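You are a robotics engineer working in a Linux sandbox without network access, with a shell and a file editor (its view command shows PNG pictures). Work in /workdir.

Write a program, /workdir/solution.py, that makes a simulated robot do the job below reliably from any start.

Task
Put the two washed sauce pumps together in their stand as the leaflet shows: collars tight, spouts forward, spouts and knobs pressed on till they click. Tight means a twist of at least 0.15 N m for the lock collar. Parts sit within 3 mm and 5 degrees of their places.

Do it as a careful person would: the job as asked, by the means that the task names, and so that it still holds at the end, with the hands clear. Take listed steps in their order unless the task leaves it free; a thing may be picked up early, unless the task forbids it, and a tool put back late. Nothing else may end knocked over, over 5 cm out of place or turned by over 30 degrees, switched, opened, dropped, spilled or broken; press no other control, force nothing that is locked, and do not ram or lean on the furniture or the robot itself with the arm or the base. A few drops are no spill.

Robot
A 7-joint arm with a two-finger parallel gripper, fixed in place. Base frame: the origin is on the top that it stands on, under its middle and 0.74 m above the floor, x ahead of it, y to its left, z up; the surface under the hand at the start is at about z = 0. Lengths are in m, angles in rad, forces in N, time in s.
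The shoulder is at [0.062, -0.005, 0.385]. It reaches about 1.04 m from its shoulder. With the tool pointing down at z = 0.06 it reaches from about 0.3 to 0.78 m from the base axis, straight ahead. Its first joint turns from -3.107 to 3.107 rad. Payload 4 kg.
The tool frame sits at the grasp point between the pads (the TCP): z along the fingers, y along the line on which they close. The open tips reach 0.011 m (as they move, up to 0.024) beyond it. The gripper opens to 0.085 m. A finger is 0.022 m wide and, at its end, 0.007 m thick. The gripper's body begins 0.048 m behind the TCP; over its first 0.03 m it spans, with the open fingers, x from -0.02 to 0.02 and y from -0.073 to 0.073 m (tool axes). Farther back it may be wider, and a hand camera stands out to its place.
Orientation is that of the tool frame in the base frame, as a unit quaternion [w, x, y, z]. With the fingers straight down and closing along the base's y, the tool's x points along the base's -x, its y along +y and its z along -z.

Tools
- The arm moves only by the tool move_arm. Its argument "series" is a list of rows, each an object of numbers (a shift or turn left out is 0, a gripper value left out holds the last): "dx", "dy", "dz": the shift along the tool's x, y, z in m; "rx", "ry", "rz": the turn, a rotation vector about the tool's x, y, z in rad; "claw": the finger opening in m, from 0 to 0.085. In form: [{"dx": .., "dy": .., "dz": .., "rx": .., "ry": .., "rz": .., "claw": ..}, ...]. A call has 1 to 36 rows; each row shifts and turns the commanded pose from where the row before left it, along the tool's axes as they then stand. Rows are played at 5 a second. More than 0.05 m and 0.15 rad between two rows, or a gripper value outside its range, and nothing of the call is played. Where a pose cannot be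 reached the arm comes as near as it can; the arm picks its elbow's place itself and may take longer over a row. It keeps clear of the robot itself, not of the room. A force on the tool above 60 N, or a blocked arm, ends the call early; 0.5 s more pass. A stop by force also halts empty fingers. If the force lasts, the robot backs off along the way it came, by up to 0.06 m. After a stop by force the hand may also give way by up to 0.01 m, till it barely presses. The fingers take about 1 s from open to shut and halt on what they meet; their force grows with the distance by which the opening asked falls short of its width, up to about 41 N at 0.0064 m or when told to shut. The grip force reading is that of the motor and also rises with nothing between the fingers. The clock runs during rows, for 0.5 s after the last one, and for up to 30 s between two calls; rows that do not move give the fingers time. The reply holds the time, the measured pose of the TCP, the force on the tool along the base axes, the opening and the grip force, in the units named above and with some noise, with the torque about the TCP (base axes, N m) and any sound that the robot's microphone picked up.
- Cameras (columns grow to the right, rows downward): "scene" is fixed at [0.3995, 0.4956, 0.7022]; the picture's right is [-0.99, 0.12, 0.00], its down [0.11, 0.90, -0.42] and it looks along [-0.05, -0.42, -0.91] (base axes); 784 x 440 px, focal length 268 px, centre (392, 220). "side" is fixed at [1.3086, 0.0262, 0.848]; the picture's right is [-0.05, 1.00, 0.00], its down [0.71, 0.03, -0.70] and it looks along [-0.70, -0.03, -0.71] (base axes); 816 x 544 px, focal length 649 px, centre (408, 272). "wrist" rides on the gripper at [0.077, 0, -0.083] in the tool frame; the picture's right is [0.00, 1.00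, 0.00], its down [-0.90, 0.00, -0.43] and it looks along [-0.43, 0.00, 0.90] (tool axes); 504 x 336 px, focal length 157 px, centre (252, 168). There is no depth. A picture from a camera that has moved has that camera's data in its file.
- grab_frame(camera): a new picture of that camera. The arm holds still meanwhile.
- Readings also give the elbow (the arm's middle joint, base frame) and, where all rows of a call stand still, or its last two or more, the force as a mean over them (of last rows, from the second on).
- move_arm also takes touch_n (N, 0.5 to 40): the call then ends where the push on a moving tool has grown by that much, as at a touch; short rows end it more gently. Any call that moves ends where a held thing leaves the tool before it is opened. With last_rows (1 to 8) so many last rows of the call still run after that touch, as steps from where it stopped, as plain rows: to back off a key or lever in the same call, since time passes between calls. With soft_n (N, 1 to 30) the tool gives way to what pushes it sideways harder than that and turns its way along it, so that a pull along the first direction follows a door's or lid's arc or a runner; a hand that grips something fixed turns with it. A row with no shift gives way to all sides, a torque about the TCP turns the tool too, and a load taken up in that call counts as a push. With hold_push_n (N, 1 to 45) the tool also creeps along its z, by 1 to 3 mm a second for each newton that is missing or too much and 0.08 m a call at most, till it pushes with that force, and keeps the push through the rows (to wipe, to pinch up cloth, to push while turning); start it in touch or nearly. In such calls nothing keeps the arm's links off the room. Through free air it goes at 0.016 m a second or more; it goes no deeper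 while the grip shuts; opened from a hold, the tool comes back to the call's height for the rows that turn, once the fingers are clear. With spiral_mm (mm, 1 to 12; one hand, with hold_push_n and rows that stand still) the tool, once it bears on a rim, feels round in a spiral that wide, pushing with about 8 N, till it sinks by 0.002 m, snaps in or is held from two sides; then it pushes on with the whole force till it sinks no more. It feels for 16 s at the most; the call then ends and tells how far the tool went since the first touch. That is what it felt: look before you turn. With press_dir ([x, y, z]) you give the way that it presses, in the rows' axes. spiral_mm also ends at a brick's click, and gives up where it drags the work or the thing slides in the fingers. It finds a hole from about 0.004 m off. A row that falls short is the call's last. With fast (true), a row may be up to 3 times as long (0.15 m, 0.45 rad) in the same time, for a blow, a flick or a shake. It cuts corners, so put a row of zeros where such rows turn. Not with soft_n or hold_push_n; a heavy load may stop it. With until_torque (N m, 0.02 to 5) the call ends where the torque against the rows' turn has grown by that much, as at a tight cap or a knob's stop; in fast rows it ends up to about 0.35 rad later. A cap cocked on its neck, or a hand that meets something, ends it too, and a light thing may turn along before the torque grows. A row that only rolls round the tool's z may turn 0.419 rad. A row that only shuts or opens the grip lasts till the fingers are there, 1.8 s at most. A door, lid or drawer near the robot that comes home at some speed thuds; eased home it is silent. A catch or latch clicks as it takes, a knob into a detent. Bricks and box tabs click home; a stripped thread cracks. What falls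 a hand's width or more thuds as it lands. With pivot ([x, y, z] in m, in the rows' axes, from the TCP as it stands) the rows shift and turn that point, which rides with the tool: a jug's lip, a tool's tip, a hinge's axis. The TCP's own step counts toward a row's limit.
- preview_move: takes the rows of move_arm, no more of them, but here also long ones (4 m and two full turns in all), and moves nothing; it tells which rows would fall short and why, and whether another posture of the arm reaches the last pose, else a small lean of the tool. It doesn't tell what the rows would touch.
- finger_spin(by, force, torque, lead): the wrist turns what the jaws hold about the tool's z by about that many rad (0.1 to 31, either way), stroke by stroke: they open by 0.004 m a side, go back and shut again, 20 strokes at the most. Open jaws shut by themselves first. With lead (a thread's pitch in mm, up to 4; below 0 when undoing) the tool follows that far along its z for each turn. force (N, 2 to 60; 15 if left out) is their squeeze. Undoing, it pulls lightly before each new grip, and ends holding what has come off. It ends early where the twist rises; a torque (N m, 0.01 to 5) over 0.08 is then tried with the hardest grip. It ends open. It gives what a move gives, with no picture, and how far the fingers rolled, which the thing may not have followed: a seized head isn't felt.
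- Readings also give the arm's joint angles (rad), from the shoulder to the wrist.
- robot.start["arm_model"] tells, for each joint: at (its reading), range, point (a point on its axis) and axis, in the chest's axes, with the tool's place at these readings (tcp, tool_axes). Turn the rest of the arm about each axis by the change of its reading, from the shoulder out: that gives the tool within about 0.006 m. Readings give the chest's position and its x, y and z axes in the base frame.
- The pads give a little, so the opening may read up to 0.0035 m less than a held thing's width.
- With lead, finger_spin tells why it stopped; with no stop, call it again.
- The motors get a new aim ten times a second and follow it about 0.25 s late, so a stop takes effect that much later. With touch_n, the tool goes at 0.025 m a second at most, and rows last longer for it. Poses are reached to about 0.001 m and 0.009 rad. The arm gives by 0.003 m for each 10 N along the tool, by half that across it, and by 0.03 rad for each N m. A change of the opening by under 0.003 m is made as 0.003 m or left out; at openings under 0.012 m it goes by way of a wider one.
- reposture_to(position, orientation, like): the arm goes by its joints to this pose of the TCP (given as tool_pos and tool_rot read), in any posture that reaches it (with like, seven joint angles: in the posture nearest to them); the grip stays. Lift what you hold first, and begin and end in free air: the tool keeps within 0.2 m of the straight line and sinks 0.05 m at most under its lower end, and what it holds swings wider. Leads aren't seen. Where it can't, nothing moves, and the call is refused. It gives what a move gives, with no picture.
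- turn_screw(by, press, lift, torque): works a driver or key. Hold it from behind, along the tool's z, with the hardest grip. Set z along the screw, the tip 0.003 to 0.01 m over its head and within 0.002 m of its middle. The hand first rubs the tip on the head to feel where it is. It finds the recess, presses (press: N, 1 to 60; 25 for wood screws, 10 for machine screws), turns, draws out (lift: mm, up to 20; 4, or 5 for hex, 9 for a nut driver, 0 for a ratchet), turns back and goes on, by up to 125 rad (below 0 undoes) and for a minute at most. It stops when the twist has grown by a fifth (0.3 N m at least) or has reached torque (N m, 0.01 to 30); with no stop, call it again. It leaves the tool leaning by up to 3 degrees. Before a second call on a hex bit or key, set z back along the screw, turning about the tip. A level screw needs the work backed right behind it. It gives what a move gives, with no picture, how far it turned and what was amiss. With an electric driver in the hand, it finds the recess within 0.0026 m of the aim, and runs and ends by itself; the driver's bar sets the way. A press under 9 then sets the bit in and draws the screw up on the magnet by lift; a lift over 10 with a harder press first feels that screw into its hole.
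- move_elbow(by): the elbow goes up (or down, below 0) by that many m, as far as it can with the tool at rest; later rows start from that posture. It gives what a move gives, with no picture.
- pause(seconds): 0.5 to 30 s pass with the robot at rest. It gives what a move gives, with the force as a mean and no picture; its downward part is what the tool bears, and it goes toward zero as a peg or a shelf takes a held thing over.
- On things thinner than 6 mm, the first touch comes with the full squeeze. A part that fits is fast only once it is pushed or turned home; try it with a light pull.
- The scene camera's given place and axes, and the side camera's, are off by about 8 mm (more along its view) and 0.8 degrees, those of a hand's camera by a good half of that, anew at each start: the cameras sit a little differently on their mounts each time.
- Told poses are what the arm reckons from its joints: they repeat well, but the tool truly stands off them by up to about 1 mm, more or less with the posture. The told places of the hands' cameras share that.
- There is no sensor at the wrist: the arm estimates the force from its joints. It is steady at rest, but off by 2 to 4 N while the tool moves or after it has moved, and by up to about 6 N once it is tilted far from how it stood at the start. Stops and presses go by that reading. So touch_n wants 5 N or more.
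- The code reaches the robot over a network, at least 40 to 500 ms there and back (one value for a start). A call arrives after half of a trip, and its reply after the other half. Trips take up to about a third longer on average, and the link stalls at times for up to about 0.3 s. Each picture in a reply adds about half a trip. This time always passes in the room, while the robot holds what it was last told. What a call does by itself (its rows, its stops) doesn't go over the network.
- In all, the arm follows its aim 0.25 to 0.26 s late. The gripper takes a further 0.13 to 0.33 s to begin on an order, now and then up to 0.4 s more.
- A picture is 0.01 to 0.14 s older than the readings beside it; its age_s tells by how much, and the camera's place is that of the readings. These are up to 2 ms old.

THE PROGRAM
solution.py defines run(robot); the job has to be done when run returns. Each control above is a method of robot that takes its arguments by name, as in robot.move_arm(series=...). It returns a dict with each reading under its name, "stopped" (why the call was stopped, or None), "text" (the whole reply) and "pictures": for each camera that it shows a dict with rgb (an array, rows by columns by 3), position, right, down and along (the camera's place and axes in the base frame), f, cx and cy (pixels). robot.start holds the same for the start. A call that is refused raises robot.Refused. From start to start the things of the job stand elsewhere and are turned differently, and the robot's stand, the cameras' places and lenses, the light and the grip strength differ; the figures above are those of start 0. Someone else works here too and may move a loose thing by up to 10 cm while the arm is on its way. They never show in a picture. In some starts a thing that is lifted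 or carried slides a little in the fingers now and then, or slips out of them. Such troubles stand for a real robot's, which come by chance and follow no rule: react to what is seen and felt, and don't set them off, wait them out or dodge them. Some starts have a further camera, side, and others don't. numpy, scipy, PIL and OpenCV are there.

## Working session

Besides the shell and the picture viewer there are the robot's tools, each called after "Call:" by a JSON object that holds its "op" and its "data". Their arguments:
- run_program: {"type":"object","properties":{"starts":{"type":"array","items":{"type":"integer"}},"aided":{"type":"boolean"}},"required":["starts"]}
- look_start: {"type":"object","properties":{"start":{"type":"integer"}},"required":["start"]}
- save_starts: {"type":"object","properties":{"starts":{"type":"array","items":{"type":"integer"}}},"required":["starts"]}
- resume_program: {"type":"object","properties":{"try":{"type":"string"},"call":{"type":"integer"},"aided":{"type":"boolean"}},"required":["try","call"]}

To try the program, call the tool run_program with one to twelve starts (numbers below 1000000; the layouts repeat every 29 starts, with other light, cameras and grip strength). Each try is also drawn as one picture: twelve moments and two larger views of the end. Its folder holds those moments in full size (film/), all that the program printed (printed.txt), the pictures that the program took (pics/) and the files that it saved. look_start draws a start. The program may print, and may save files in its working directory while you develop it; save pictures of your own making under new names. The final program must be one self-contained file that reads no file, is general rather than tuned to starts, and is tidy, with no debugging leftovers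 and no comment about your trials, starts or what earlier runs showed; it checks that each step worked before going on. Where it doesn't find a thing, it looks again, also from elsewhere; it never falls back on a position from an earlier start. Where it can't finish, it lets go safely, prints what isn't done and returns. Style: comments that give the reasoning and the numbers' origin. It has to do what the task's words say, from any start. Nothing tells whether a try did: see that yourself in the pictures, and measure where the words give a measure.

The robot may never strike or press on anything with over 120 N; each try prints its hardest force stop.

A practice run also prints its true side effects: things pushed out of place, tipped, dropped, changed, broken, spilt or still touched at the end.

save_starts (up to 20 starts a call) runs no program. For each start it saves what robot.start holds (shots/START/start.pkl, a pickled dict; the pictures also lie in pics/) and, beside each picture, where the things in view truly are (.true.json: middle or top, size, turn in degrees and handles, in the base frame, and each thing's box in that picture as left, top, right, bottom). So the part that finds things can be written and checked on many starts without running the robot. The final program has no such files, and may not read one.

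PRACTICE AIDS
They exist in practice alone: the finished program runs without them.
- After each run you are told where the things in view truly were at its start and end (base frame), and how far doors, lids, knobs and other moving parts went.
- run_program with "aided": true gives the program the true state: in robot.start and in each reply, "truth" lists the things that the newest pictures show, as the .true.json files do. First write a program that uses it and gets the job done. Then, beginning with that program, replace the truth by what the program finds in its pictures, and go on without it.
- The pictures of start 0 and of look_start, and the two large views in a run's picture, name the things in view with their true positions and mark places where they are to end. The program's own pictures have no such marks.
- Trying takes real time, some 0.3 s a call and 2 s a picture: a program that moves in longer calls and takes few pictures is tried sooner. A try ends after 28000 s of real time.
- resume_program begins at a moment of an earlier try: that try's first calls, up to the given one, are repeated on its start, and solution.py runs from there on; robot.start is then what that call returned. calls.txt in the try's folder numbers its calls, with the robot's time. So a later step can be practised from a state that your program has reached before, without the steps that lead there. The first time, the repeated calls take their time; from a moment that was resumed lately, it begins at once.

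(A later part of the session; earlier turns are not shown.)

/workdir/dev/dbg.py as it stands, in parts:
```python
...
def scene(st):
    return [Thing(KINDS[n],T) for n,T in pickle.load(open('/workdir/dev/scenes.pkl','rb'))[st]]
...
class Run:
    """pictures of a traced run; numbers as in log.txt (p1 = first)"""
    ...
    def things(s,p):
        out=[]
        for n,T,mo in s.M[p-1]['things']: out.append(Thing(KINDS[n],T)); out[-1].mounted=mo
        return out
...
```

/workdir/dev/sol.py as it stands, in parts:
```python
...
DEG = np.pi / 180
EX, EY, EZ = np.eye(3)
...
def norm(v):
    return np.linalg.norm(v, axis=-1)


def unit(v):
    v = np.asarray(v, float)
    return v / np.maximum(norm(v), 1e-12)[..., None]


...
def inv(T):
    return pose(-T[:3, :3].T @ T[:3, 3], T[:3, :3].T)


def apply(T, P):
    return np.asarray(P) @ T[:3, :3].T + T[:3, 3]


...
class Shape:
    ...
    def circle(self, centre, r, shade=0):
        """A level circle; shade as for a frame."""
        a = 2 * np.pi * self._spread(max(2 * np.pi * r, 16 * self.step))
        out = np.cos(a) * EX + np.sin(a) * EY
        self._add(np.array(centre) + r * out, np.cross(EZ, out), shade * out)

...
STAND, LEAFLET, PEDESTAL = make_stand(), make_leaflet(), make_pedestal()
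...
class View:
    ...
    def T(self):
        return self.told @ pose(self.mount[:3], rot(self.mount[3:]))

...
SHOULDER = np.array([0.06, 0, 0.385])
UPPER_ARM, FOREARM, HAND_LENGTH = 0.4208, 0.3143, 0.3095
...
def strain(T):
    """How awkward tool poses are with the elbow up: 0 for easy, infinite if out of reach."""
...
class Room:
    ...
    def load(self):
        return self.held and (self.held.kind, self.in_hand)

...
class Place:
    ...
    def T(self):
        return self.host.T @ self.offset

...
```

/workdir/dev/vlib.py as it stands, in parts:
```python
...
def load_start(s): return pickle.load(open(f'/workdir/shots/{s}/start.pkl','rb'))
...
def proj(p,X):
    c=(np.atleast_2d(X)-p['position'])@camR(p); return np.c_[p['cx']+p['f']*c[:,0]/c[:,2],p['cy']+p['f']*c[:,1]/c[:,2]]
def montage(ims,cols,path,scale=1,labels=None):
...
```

View /workdir/runs/029_start157/film.png

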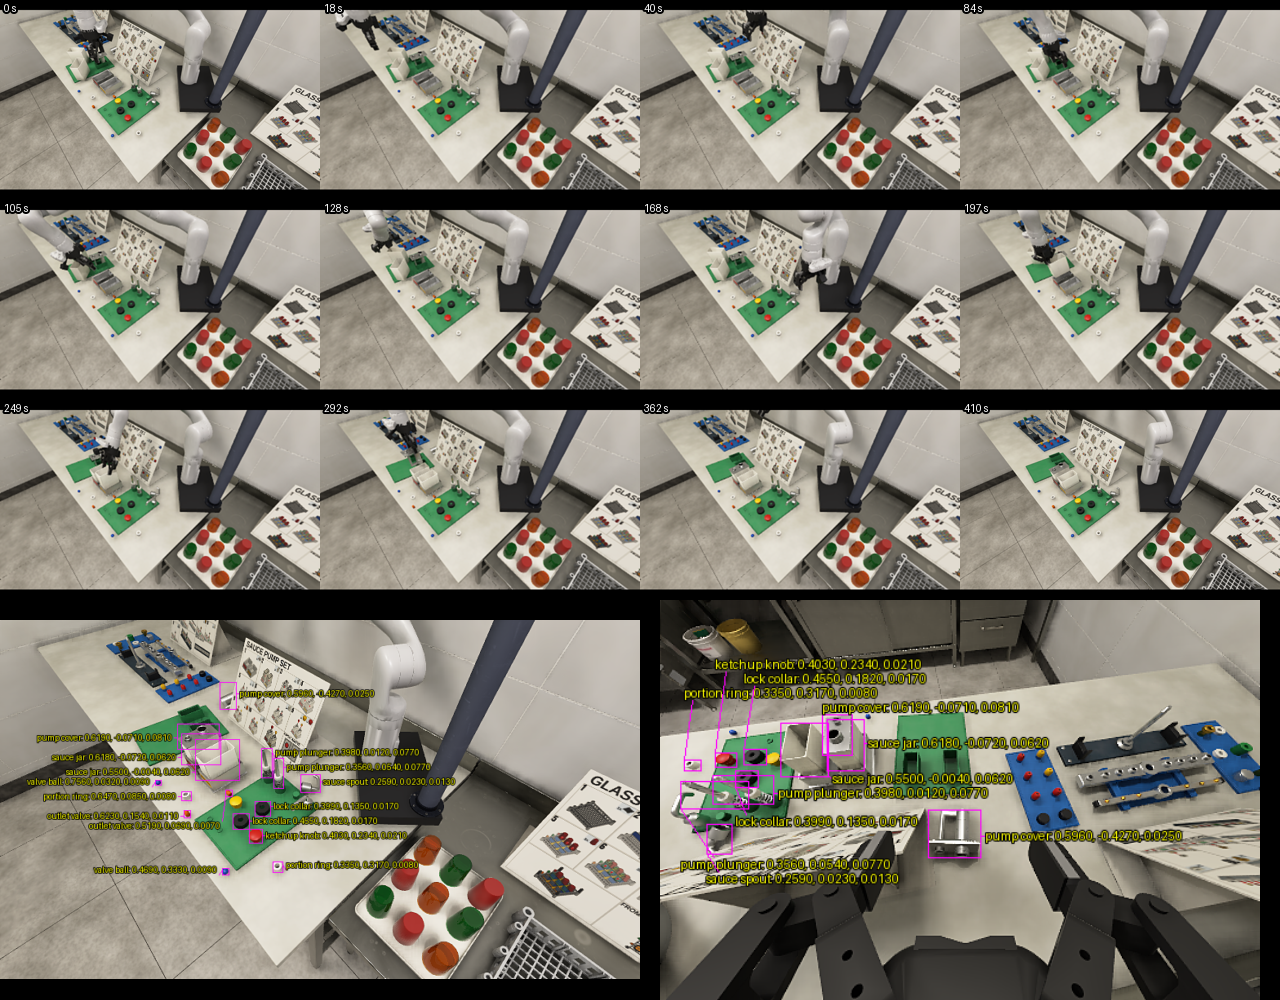

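```bash
cd /workdir && cat dev/vlib.py | head -40; ls shots/12 shots/12/pics runs/029_start157 runs/029_start157/film | head -60; cat > dev/t28.py <<'E'
from dbg import *
import sys
W=pickle.load(open('/workdir/dev/W.pkl','rb')); print(type(W), list(W.items())[:2] if isinstance(W,dict) else W[:2])
E
cd dev; python3 t28.py
```

```text
import numpy as np, pickle, json, cv2
from PIL import Image, ImageDraw
def load_start(s): return pickle.load(open(f'/workdir/shots/{s}/start.pkl','rb'))
def truth(s):
    T={}
    for c in ['scene','side','wrist']:
        for t in json.load(open(f'/workdir/shots/{s}/pics/000_{c}.true.json'))['things']:
            T[(t['name'],tuple(t['centre']))]=t
    return list(T.values())
def camR(p): return np.array([p['right'],p['down'],p['along']]).T
def ray(p,u,v): return camR(p)@np.array([(u-p['cx'])/p['f'],(v-p['cy'])/p['f'],1])
def onz(p,u,v,z=0):
    d=ray(p,u,v); o=np.array(p['position']); return o+d*(z-o[2])/d[2]
def proj(p,X):
    c=(np.atleast_2d(X)-p['position'])@camR(p); return np.c_[p['cx']+p['f']*c[:,0]/c[:,2],p['cy']+p['f']*c[:,1]/c[:,2]]
def montage(ims,cols,path,scale=1,labels=None):
    ims=[cv2.resize(i,None,fx=scale,fy=scale,interpolation=cv2.INTER_CUBIC if scale>1 else cv2.INTER_AREA) if scale!=1 else i for i in ims]
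    h=max(i.shape[0] for i in ims); w=max(i.shape[1] for i in ims); rows=-(-len(ims)//cols)
    W=np.zeros((rows*h,cols*w,3),np.uint8)
    for k,i in enumerate(ims):
        i=np.ascontiguousarray(i if i.ndim==3 else np.dstack([i]*3)).astype(np.uint8).copy()
        cv2.putText(i,str(labels[k] if labels else k),(3,16),0,0.55,(255,255,0),2)
        W[k//cols*h:k//cols*h+i.shape[0],k%cols*w:k%cols*w+i.shape[1]]=i
    Image.fromarray(W).save(path,quality=90)
runs/029_start157:
calls.txt
film
film.png
log.txt
meta.pkl
moves.txt
pics
printed.txt
solution.py
state

runs/029_start157/film:
00_0s.png
01_18s.png
02_40s.png
03_84s.png
04_105s.png
05_128s.png
06_168s.png
07_197s.png
08_249s.png
09_292s.png
10_362s.png
11_410s.png

shots/12:
pics
start.pkl

shots/12/pics:
000_scene.json
000_scene.png
000_scene.true.json
000_side.json
000_side.png
000_side.true.json
000_wrist.json
000_wrist.png
000_wrist.true.json
<class 'dict'> [(0, array([[ 0.70710678,  0.70710678,  0.        ,  0.49264288],
       [-0.70710678,  0.70710678,  0.        ,  0.01646416],
       [ 0.        ,  0.        ,  1.        ,  0.        ],
       [ 0.        ,  0.        ,  0.        ,  1.        ]])), (1, array([[ 0.70710678, -0.70710678,  0.        ,  0.54953584],
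       [ 0.70710678,  0.70710678,  0.        , -0.00185712],
       [ 0.        ,  0.        ,  1.        ,  0.        ],
       [ 0.        ,  0.        ,  0.        ,  1.        ]]))]
```

```bash
cd /workdir/dev && cat > t28.py <<'E'
from dbg import *
from vlib import *
import sys
W=pickle.load(open('/workdir/dev/W.pkl','rb'))
ims=[]
for s in (12,10,0,2,14,8):
    st=load_start(s); p=st['pictures']['scene']; im=np.ascontiguousarray(p['rgb']).copy()
    try: F=scene(s)[0].T
    except KeyError: F=W[s]
    print(s,'cam in stand frame',np.round(apply(inv(F),p['position']),2),'base',np.round(apply(inv(F),np.zeros(3)),2))
    for x in (-0.5,-0.6,-0.7):
        for z,c in ((-0.74,(255,0,255)),(0,(0,255,255))):
            P=apply(F,[(x,y,z) for y in np.arange(-1.5,1.5,0.1)]); ok=((P-p['position'])@p['along'])>0.1
            for u in proj(p,P[ok]): cv2.circle(im,(int(u[0]),int(u[1])),1 if x!=-0.6 else 2,c,-1)
    ims.append(im)
montage(ims,2,'/tmp/a.png',labels=[12,10,0,2,14,8])
E
python3 t28.py
```

```text
12 cam in stand frame [0.35 0.61 0.7 ] base [-0.39  0.44  0.  ]
10 cam in stand frame [0.23 0.69 0.54] base [-0.39  0.39  0.  ]
0 cam in stand frame [-0.4   0.27  0.7 ] base [-0.33 -0.36  0.  ]
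2 cam in stand frame [-0.16 -0.11  0.7 ] base [-0.39  0.39  0.  ]
14 cam in stand frame [ 0.06 -0.16  0.7 ] base [-0.34  0.34  0.  ]
8 cam in stand frame [-0.45  0.32  0.7 ] base [-0.38 -0.31  0.  ]
```

View /tmp/a.png

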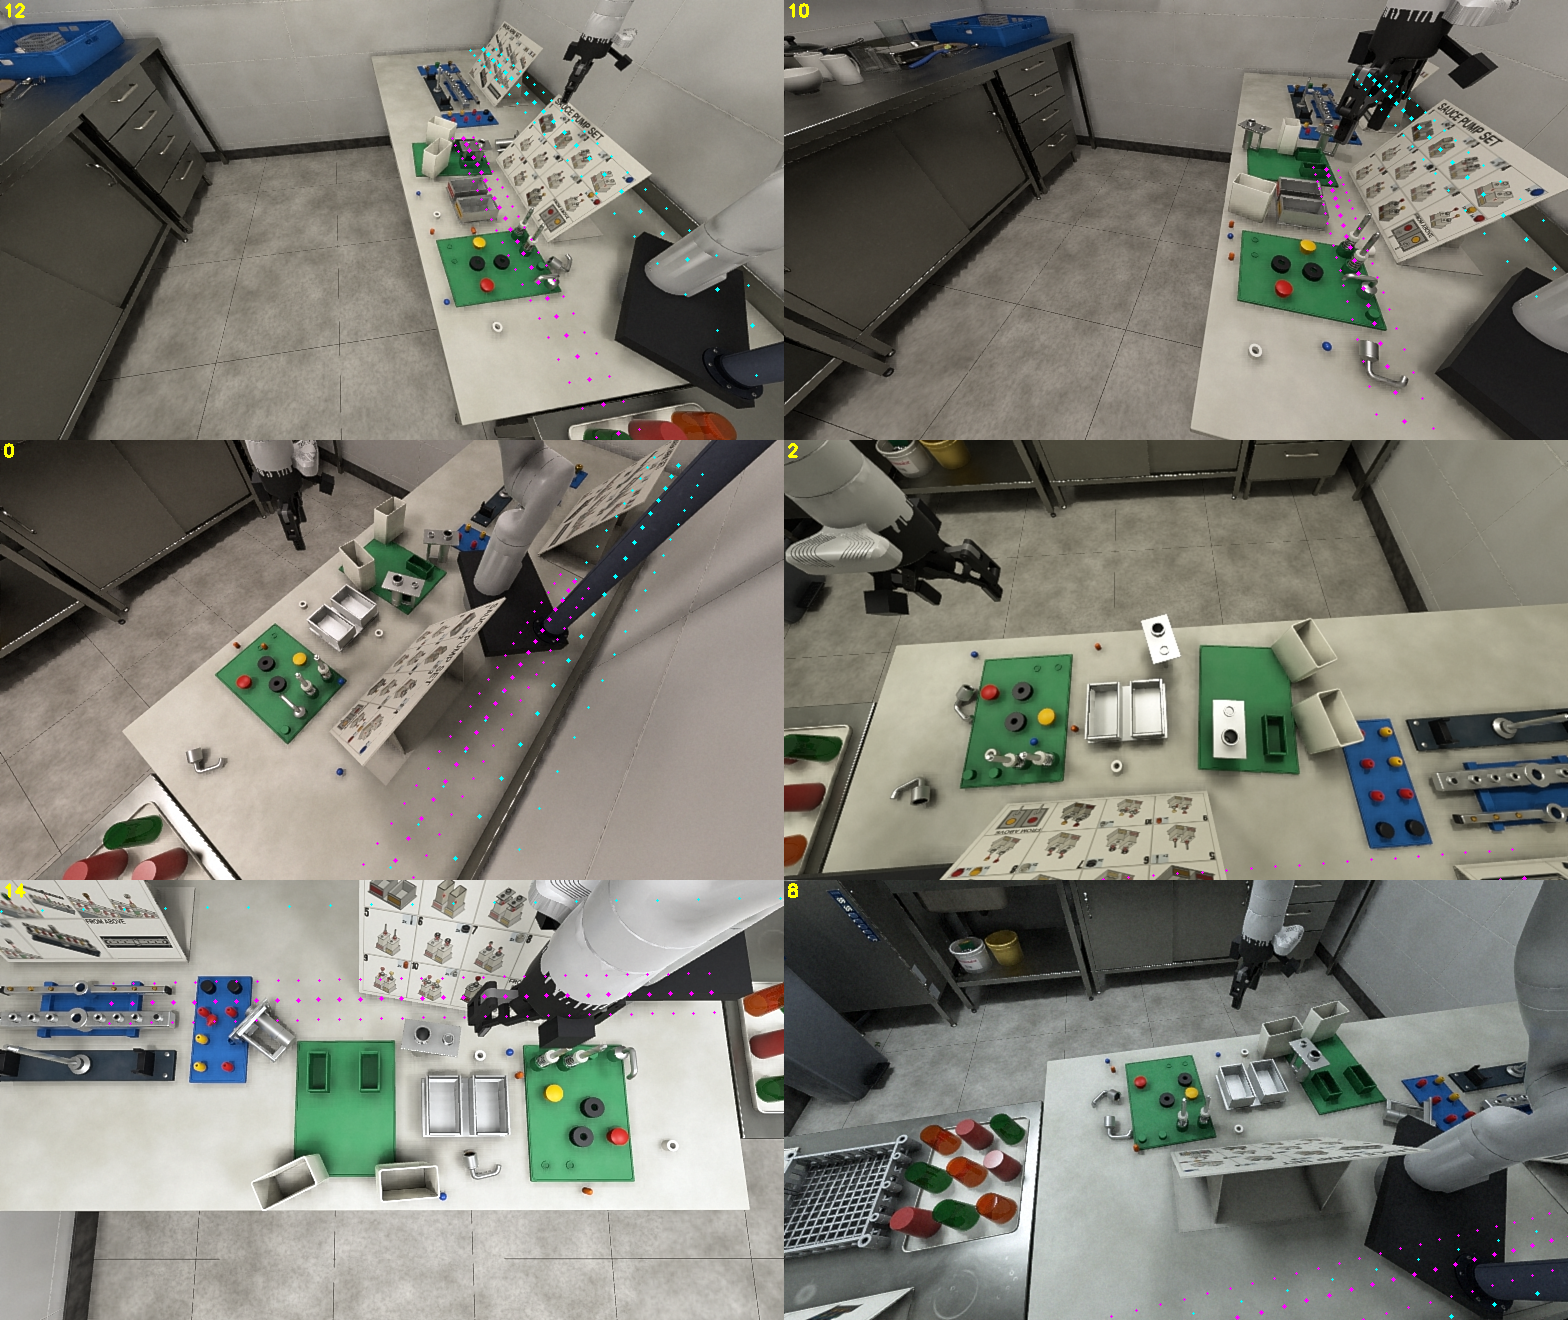

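```bash
cd /workdir/dev && cat > t28.py <<'E'
from dbg import *
from vlib import *
ims=[];L=[]
for s in (0,10,12,8,1,4,2,14,23):
    st=load_start(s)
    if 'side' in st['pictures']: ims.append(st['pictures']['side']['rgb']); L.append(s)
montage(ims[:4],2,'/tmp/a.png',labels=L); print(L)
E
python3 t28.py; sed -n '/ring in place red/,/knob in place/p' ../runs/029_start155/log.txt | cut -c1-160 | head -30; ls ../runs/029_start155/film
```

```text
[0, 10, 12, 8, 1, 4, 2, 14, 23]
 476  862 p81 == ring in place red  real 923
 484  874 p83  seen ring [332.0 -14.3 11.8] y53 t90.0 err[-0.0 0.7 -0.2] b0.56
 486  882 p83  plan 5.6 w24 lean 30/60 open 46/36 -> cover
 494  893 p84  took ring [332.0 -14.3 11.8] y-127 t90.0 err[0.0 0.7 -0.2] moved [-0.0 0.0 0.0] w23.2
 494  893 p84  way 57 foot [45, 49, 69, 113, 146, 196, 221, 225, 226]
 497  899 p85  inhand ring [569.9 -48.3 234.4] y-149 t0.5 err[-0.1 -0.3 -0.6] d [-0.9 0.0 -0.1] [ 0.   0.1 -0. ] s0.53
 497  899 p85  aim mouth [-1.0 -0.9 50.0] seat [-0.6 -0.0 -0.0]
 502  908 p85  short -1.0 off [0.4 -0.6]
 504  911 p85 RECOVER the arm was stopped (stopped in row 4: the arm was blocked (upper arm on something outside); the commanded pose is now the measured one)
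 513  922 p87  seen ring [571.4 -50.3 148.2] y-14 t2.9 err[-0.6 -0.3 -0.8] b0.69
 519  928 p89  measured cover [583.9 -36.2 81.2] y45 t0.1 err[-0.1 0.8 0.2] off[1.9 -0.2]
 519  928 p89  accept ring [571.5 -50.4 148.5] y-14 t2.3 err[-0.5 -0.4 -0.5] rel [-2.2 -1.1 -0.6]  b0.63
 519  928 p89 == ring in place yel  real 980
 527  938 p91  seen ring [306.2 410.4 8.0] y36 t0.0 err[0.2 0.4 -0.0] b0.67
 529  942 p91  plan 0.2 w24 lean 0/1 open 46/36 -> cover
 537  954 p92  took ring [306.2 410.5 7.9] y-54 t0.0 err[0.2 0.5 -0.1] moved [0.0 0.0 -0.0] w23.7
 537  954 p92  way 42 foot [45, 45, 45, 45, 45, 55, 135, 210, 226]
 540  962 p93  inhand ring [500.3 19.9 233.7] y91 t0.6 err[0.3 -0.1 -0.3] d [-0.3 0.0 0.1] [ 0.   0.1 -0. ] s0.60
 540  962 p93  aim mouth [-0.3 0.0 50.0] seat [0.2 0.1 0.0]
 545  971 p93  short -0.8 off [-0.6 -0.8]
 553  981 p95  measured cover [513.9 32.5 81.4] y46 t0.6 err[-0.1 0.5 0.4] off[0.6 0.1]
 553  981 p95  accept ring [501.5 19.7 147.7] y91 t0.4 err[-0.5 -0.3 -1.3] rel [-1.6 -0.1 -1.8]  b0.66
 553  981 p95 == red knob in place red  real 1022
00_0s.png
01_34s.png
02_95s.png
03_134s.png
04_191s.png
05_268s.png
06_410s.png
07_568s.png
08_899s.png
09_1051s.png
10_1228s.png
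11_1404s.png
```

View /tmp/a.png

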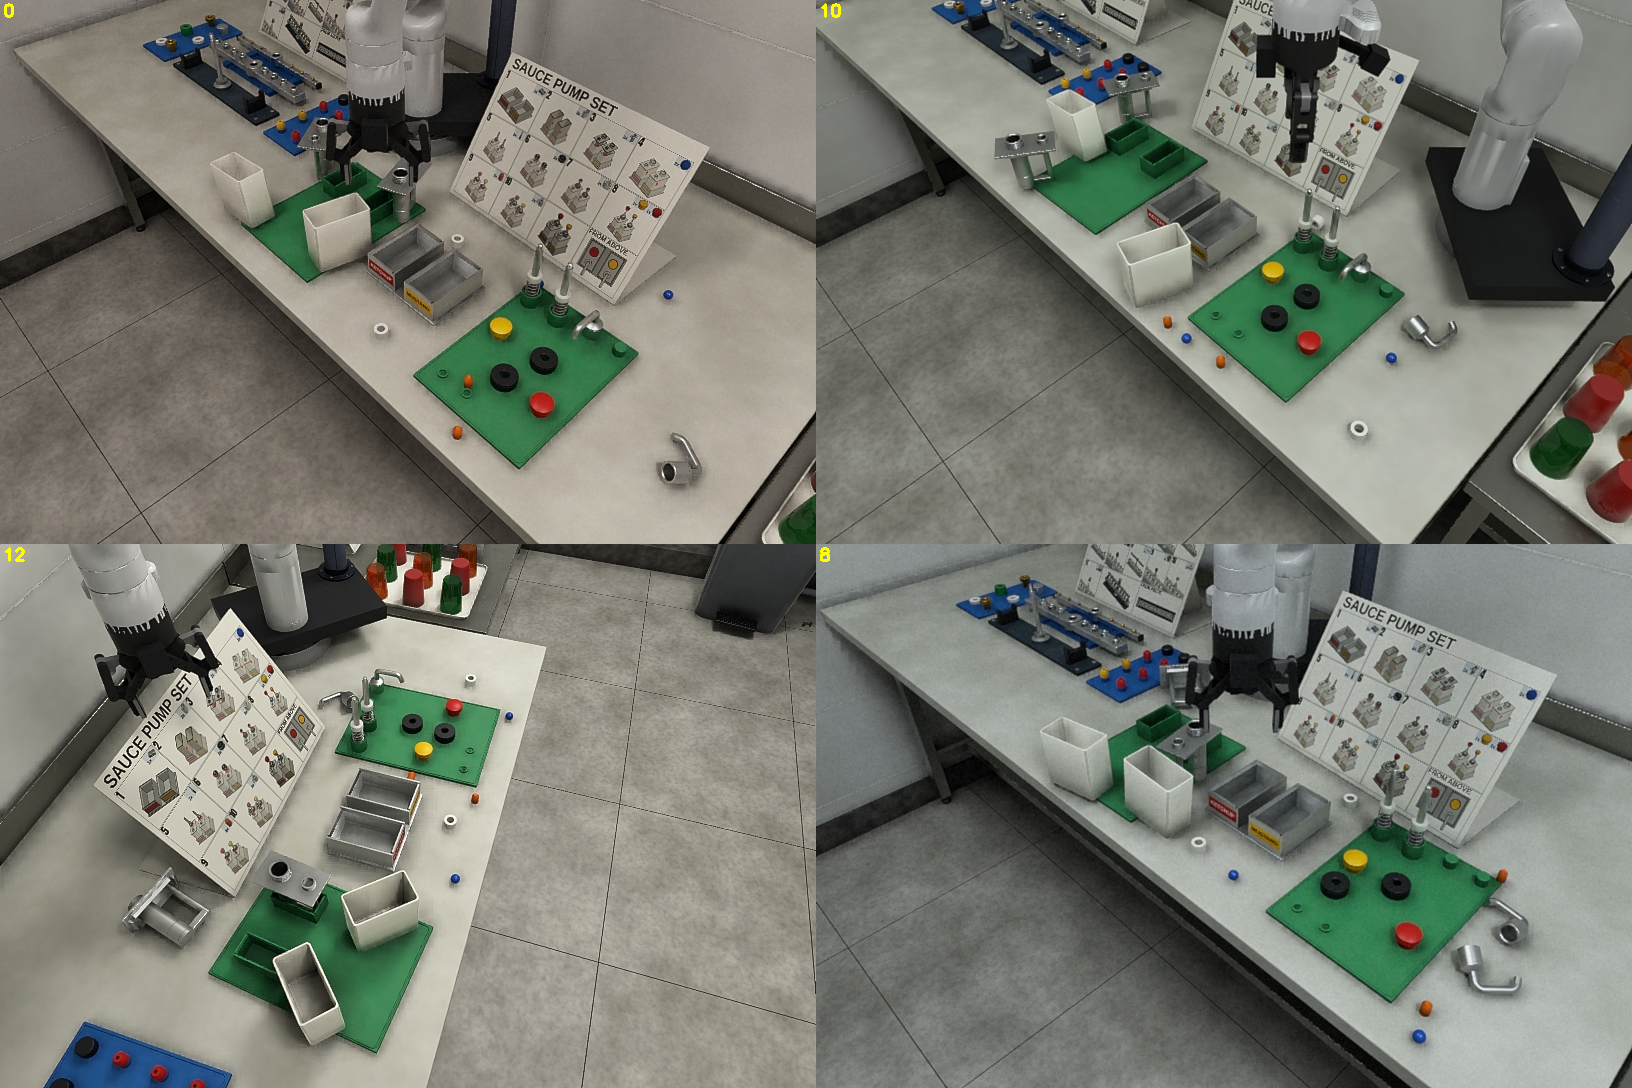

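View /workdir/runs/029_start155/film/08_899s.png

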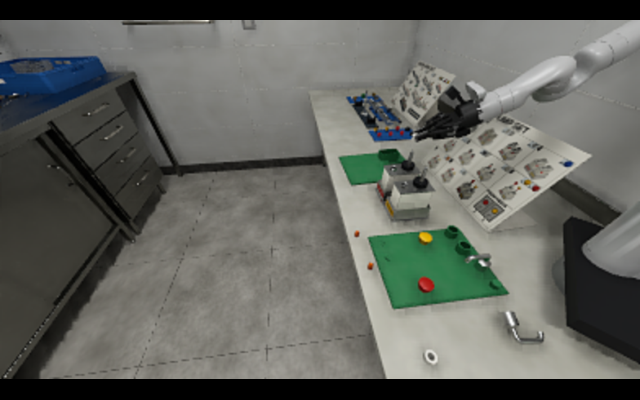

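```bash
cd /workdir/dev && cat > t29.py <<'E'
from dbg import *
from vlib import *
R=Run('029_start155'); T=R.M[84]['tool'].copy(); F=[t for t in R.things(85) if t.kind is STAND][0].T
T[:3,3]=(0.5418,-0.0545,0.174)
w=T[:3,3]-HAND_LENGTH*T[:3,2]; print('wrist',w,apply(inv(F),w),norm(w-SHOULDER))
d=w-SHOULDER; far=norm(d); a=(UPPER_ARM**2+far**2-FOREARM**2)/(2*far); r=np.sqrt(UPPER_ARM**2-a*a)
u=unit(np.cross(EZ,d)); v=np.cross(unit(d),u)
for s in np.arange(-90,91,10):
    e=SHOULDER+a*unit(d)+r*(np.cos(s*DEG)*v+np.sin(s*DEG)*u); print(s,np.round(e,3),np.round(apply(inv(F),e),3),'bend %.2f'%np.arccos(unit(w-e)@T[:3,2]))
print(strain(T))
st=load_start(0); print(st['arm_model'])
E
python3 t29.py
```

```text
wrist [ 0.31158185 -0.19023288  0.33009752] [-0.29942095  0.03505697  0.33009752] 0.32015036769438676
-90 [ 0.094 -0.417  0.337] [-0.614  0.03   0.337] bend 0.57
-80 [ 0.104 -0.418  0.39 ] [-0.608  0.021  0.39 ] bend 0.44
-70 [ 0.12  -0.413  0.442] [-0.592  0.014  0.442] bend 0.34
-60 [ 0.14  -0.399  0.49 ] [-0.569  0.009  0.49 ] bend 0.30
-50 [ 0.165 -0.379  0.534] [-0.537  0.005  0.534] bend 0.35
-40 [ 0.194 -0.352  0.572] [-0.498  0.004  0.572] bend 0.46
-30 [ 0.225 -0.32   0.603] [-0.453  0.005  0.603] bend 0.60
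-20 [ 0.258 -0.283  0.625] [-0.403  0.008  0.625] bend 0.75
-10 [ 0.291 -0.243  0.639] [-0.351  0.012  0.639] bend 0.91
0 [ 0.325 -0.2    0.644] [-0.297  0.019  0.644] bend 1.06
10 [ 0.357 -0.156  0.639] [-0.244  0.027  0.639] bend 1.22
20 [ 0.386 -0.113  0.625] [-0.192  0.037  0.625] bend 1.38
30 [ 0.413 -0.071  0.603] [-0.144  0.047  0.603] bend 1.54
40 [ 0.436 -0.033  0.572] [-0.1    0.059  0.572] bend 1.70
50 [0.453 0.002 0.534] [-0.063  0.07   0.534] bend 1.85
60 [0.466 0.032 0.49 ] [-0.033  0.082  0.49 ] bend 2.00
70 [0.473 0.055 0.442] [-0.012  0.094  0.442] bend 2.15
80 [0.475 0.072 0.39 ] [0.001 0.105 0.39 ] bend 2.29
90 [0.47  0.081 0.337] [0.005 0.114 0.337] bend 2.41
0.11097950804072311
{'at': [0.42272, 0.66113, 0.87965, 1.58022, -0.54175, 1.16029, -2.56755], 'range': [[-3.05433, 3.05433], [-2.19911, 2.19911], [-3.05433, 3.05433], [0.03491, 2.53073], [-3.05433, 3.05433], [-2.04204, 2.04204], [-3.05433, 3.05433]], 'point': [[0.06, 0.0, -0.1283], [0.0622, -0.0049, 0.0], [0.1826, 0.0423, 0.1661], [0.3023, 0.1006, 0.3291], [0.4646, 0.0019, 0.243], [0.5462, -0.0507, 0.2008], [0.5463, -0.0507, 0.0333]], 'axis': [[0.0, 0.0, 1.0], [-0.4102, 0.912, 0.0], [-0.5599, -0.2519, -0.7894], [0.2931, 0.8308, -0.473], [-0.7697, 0.4986, 0.3988], [0.5436, 0.8393, -0.0002], [-0.0002, 0.0004, 1.0]], 'slides': [False, False, False, False, False, False, False], 'tcp': [0.5463, -0.0507, -0.1087], 'tool_axes': [[-1.0, 0.0007, -0.0002], [0.0007, 1.0, -0.0004], [0.0002, -0.0004, -1.0]]}
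```

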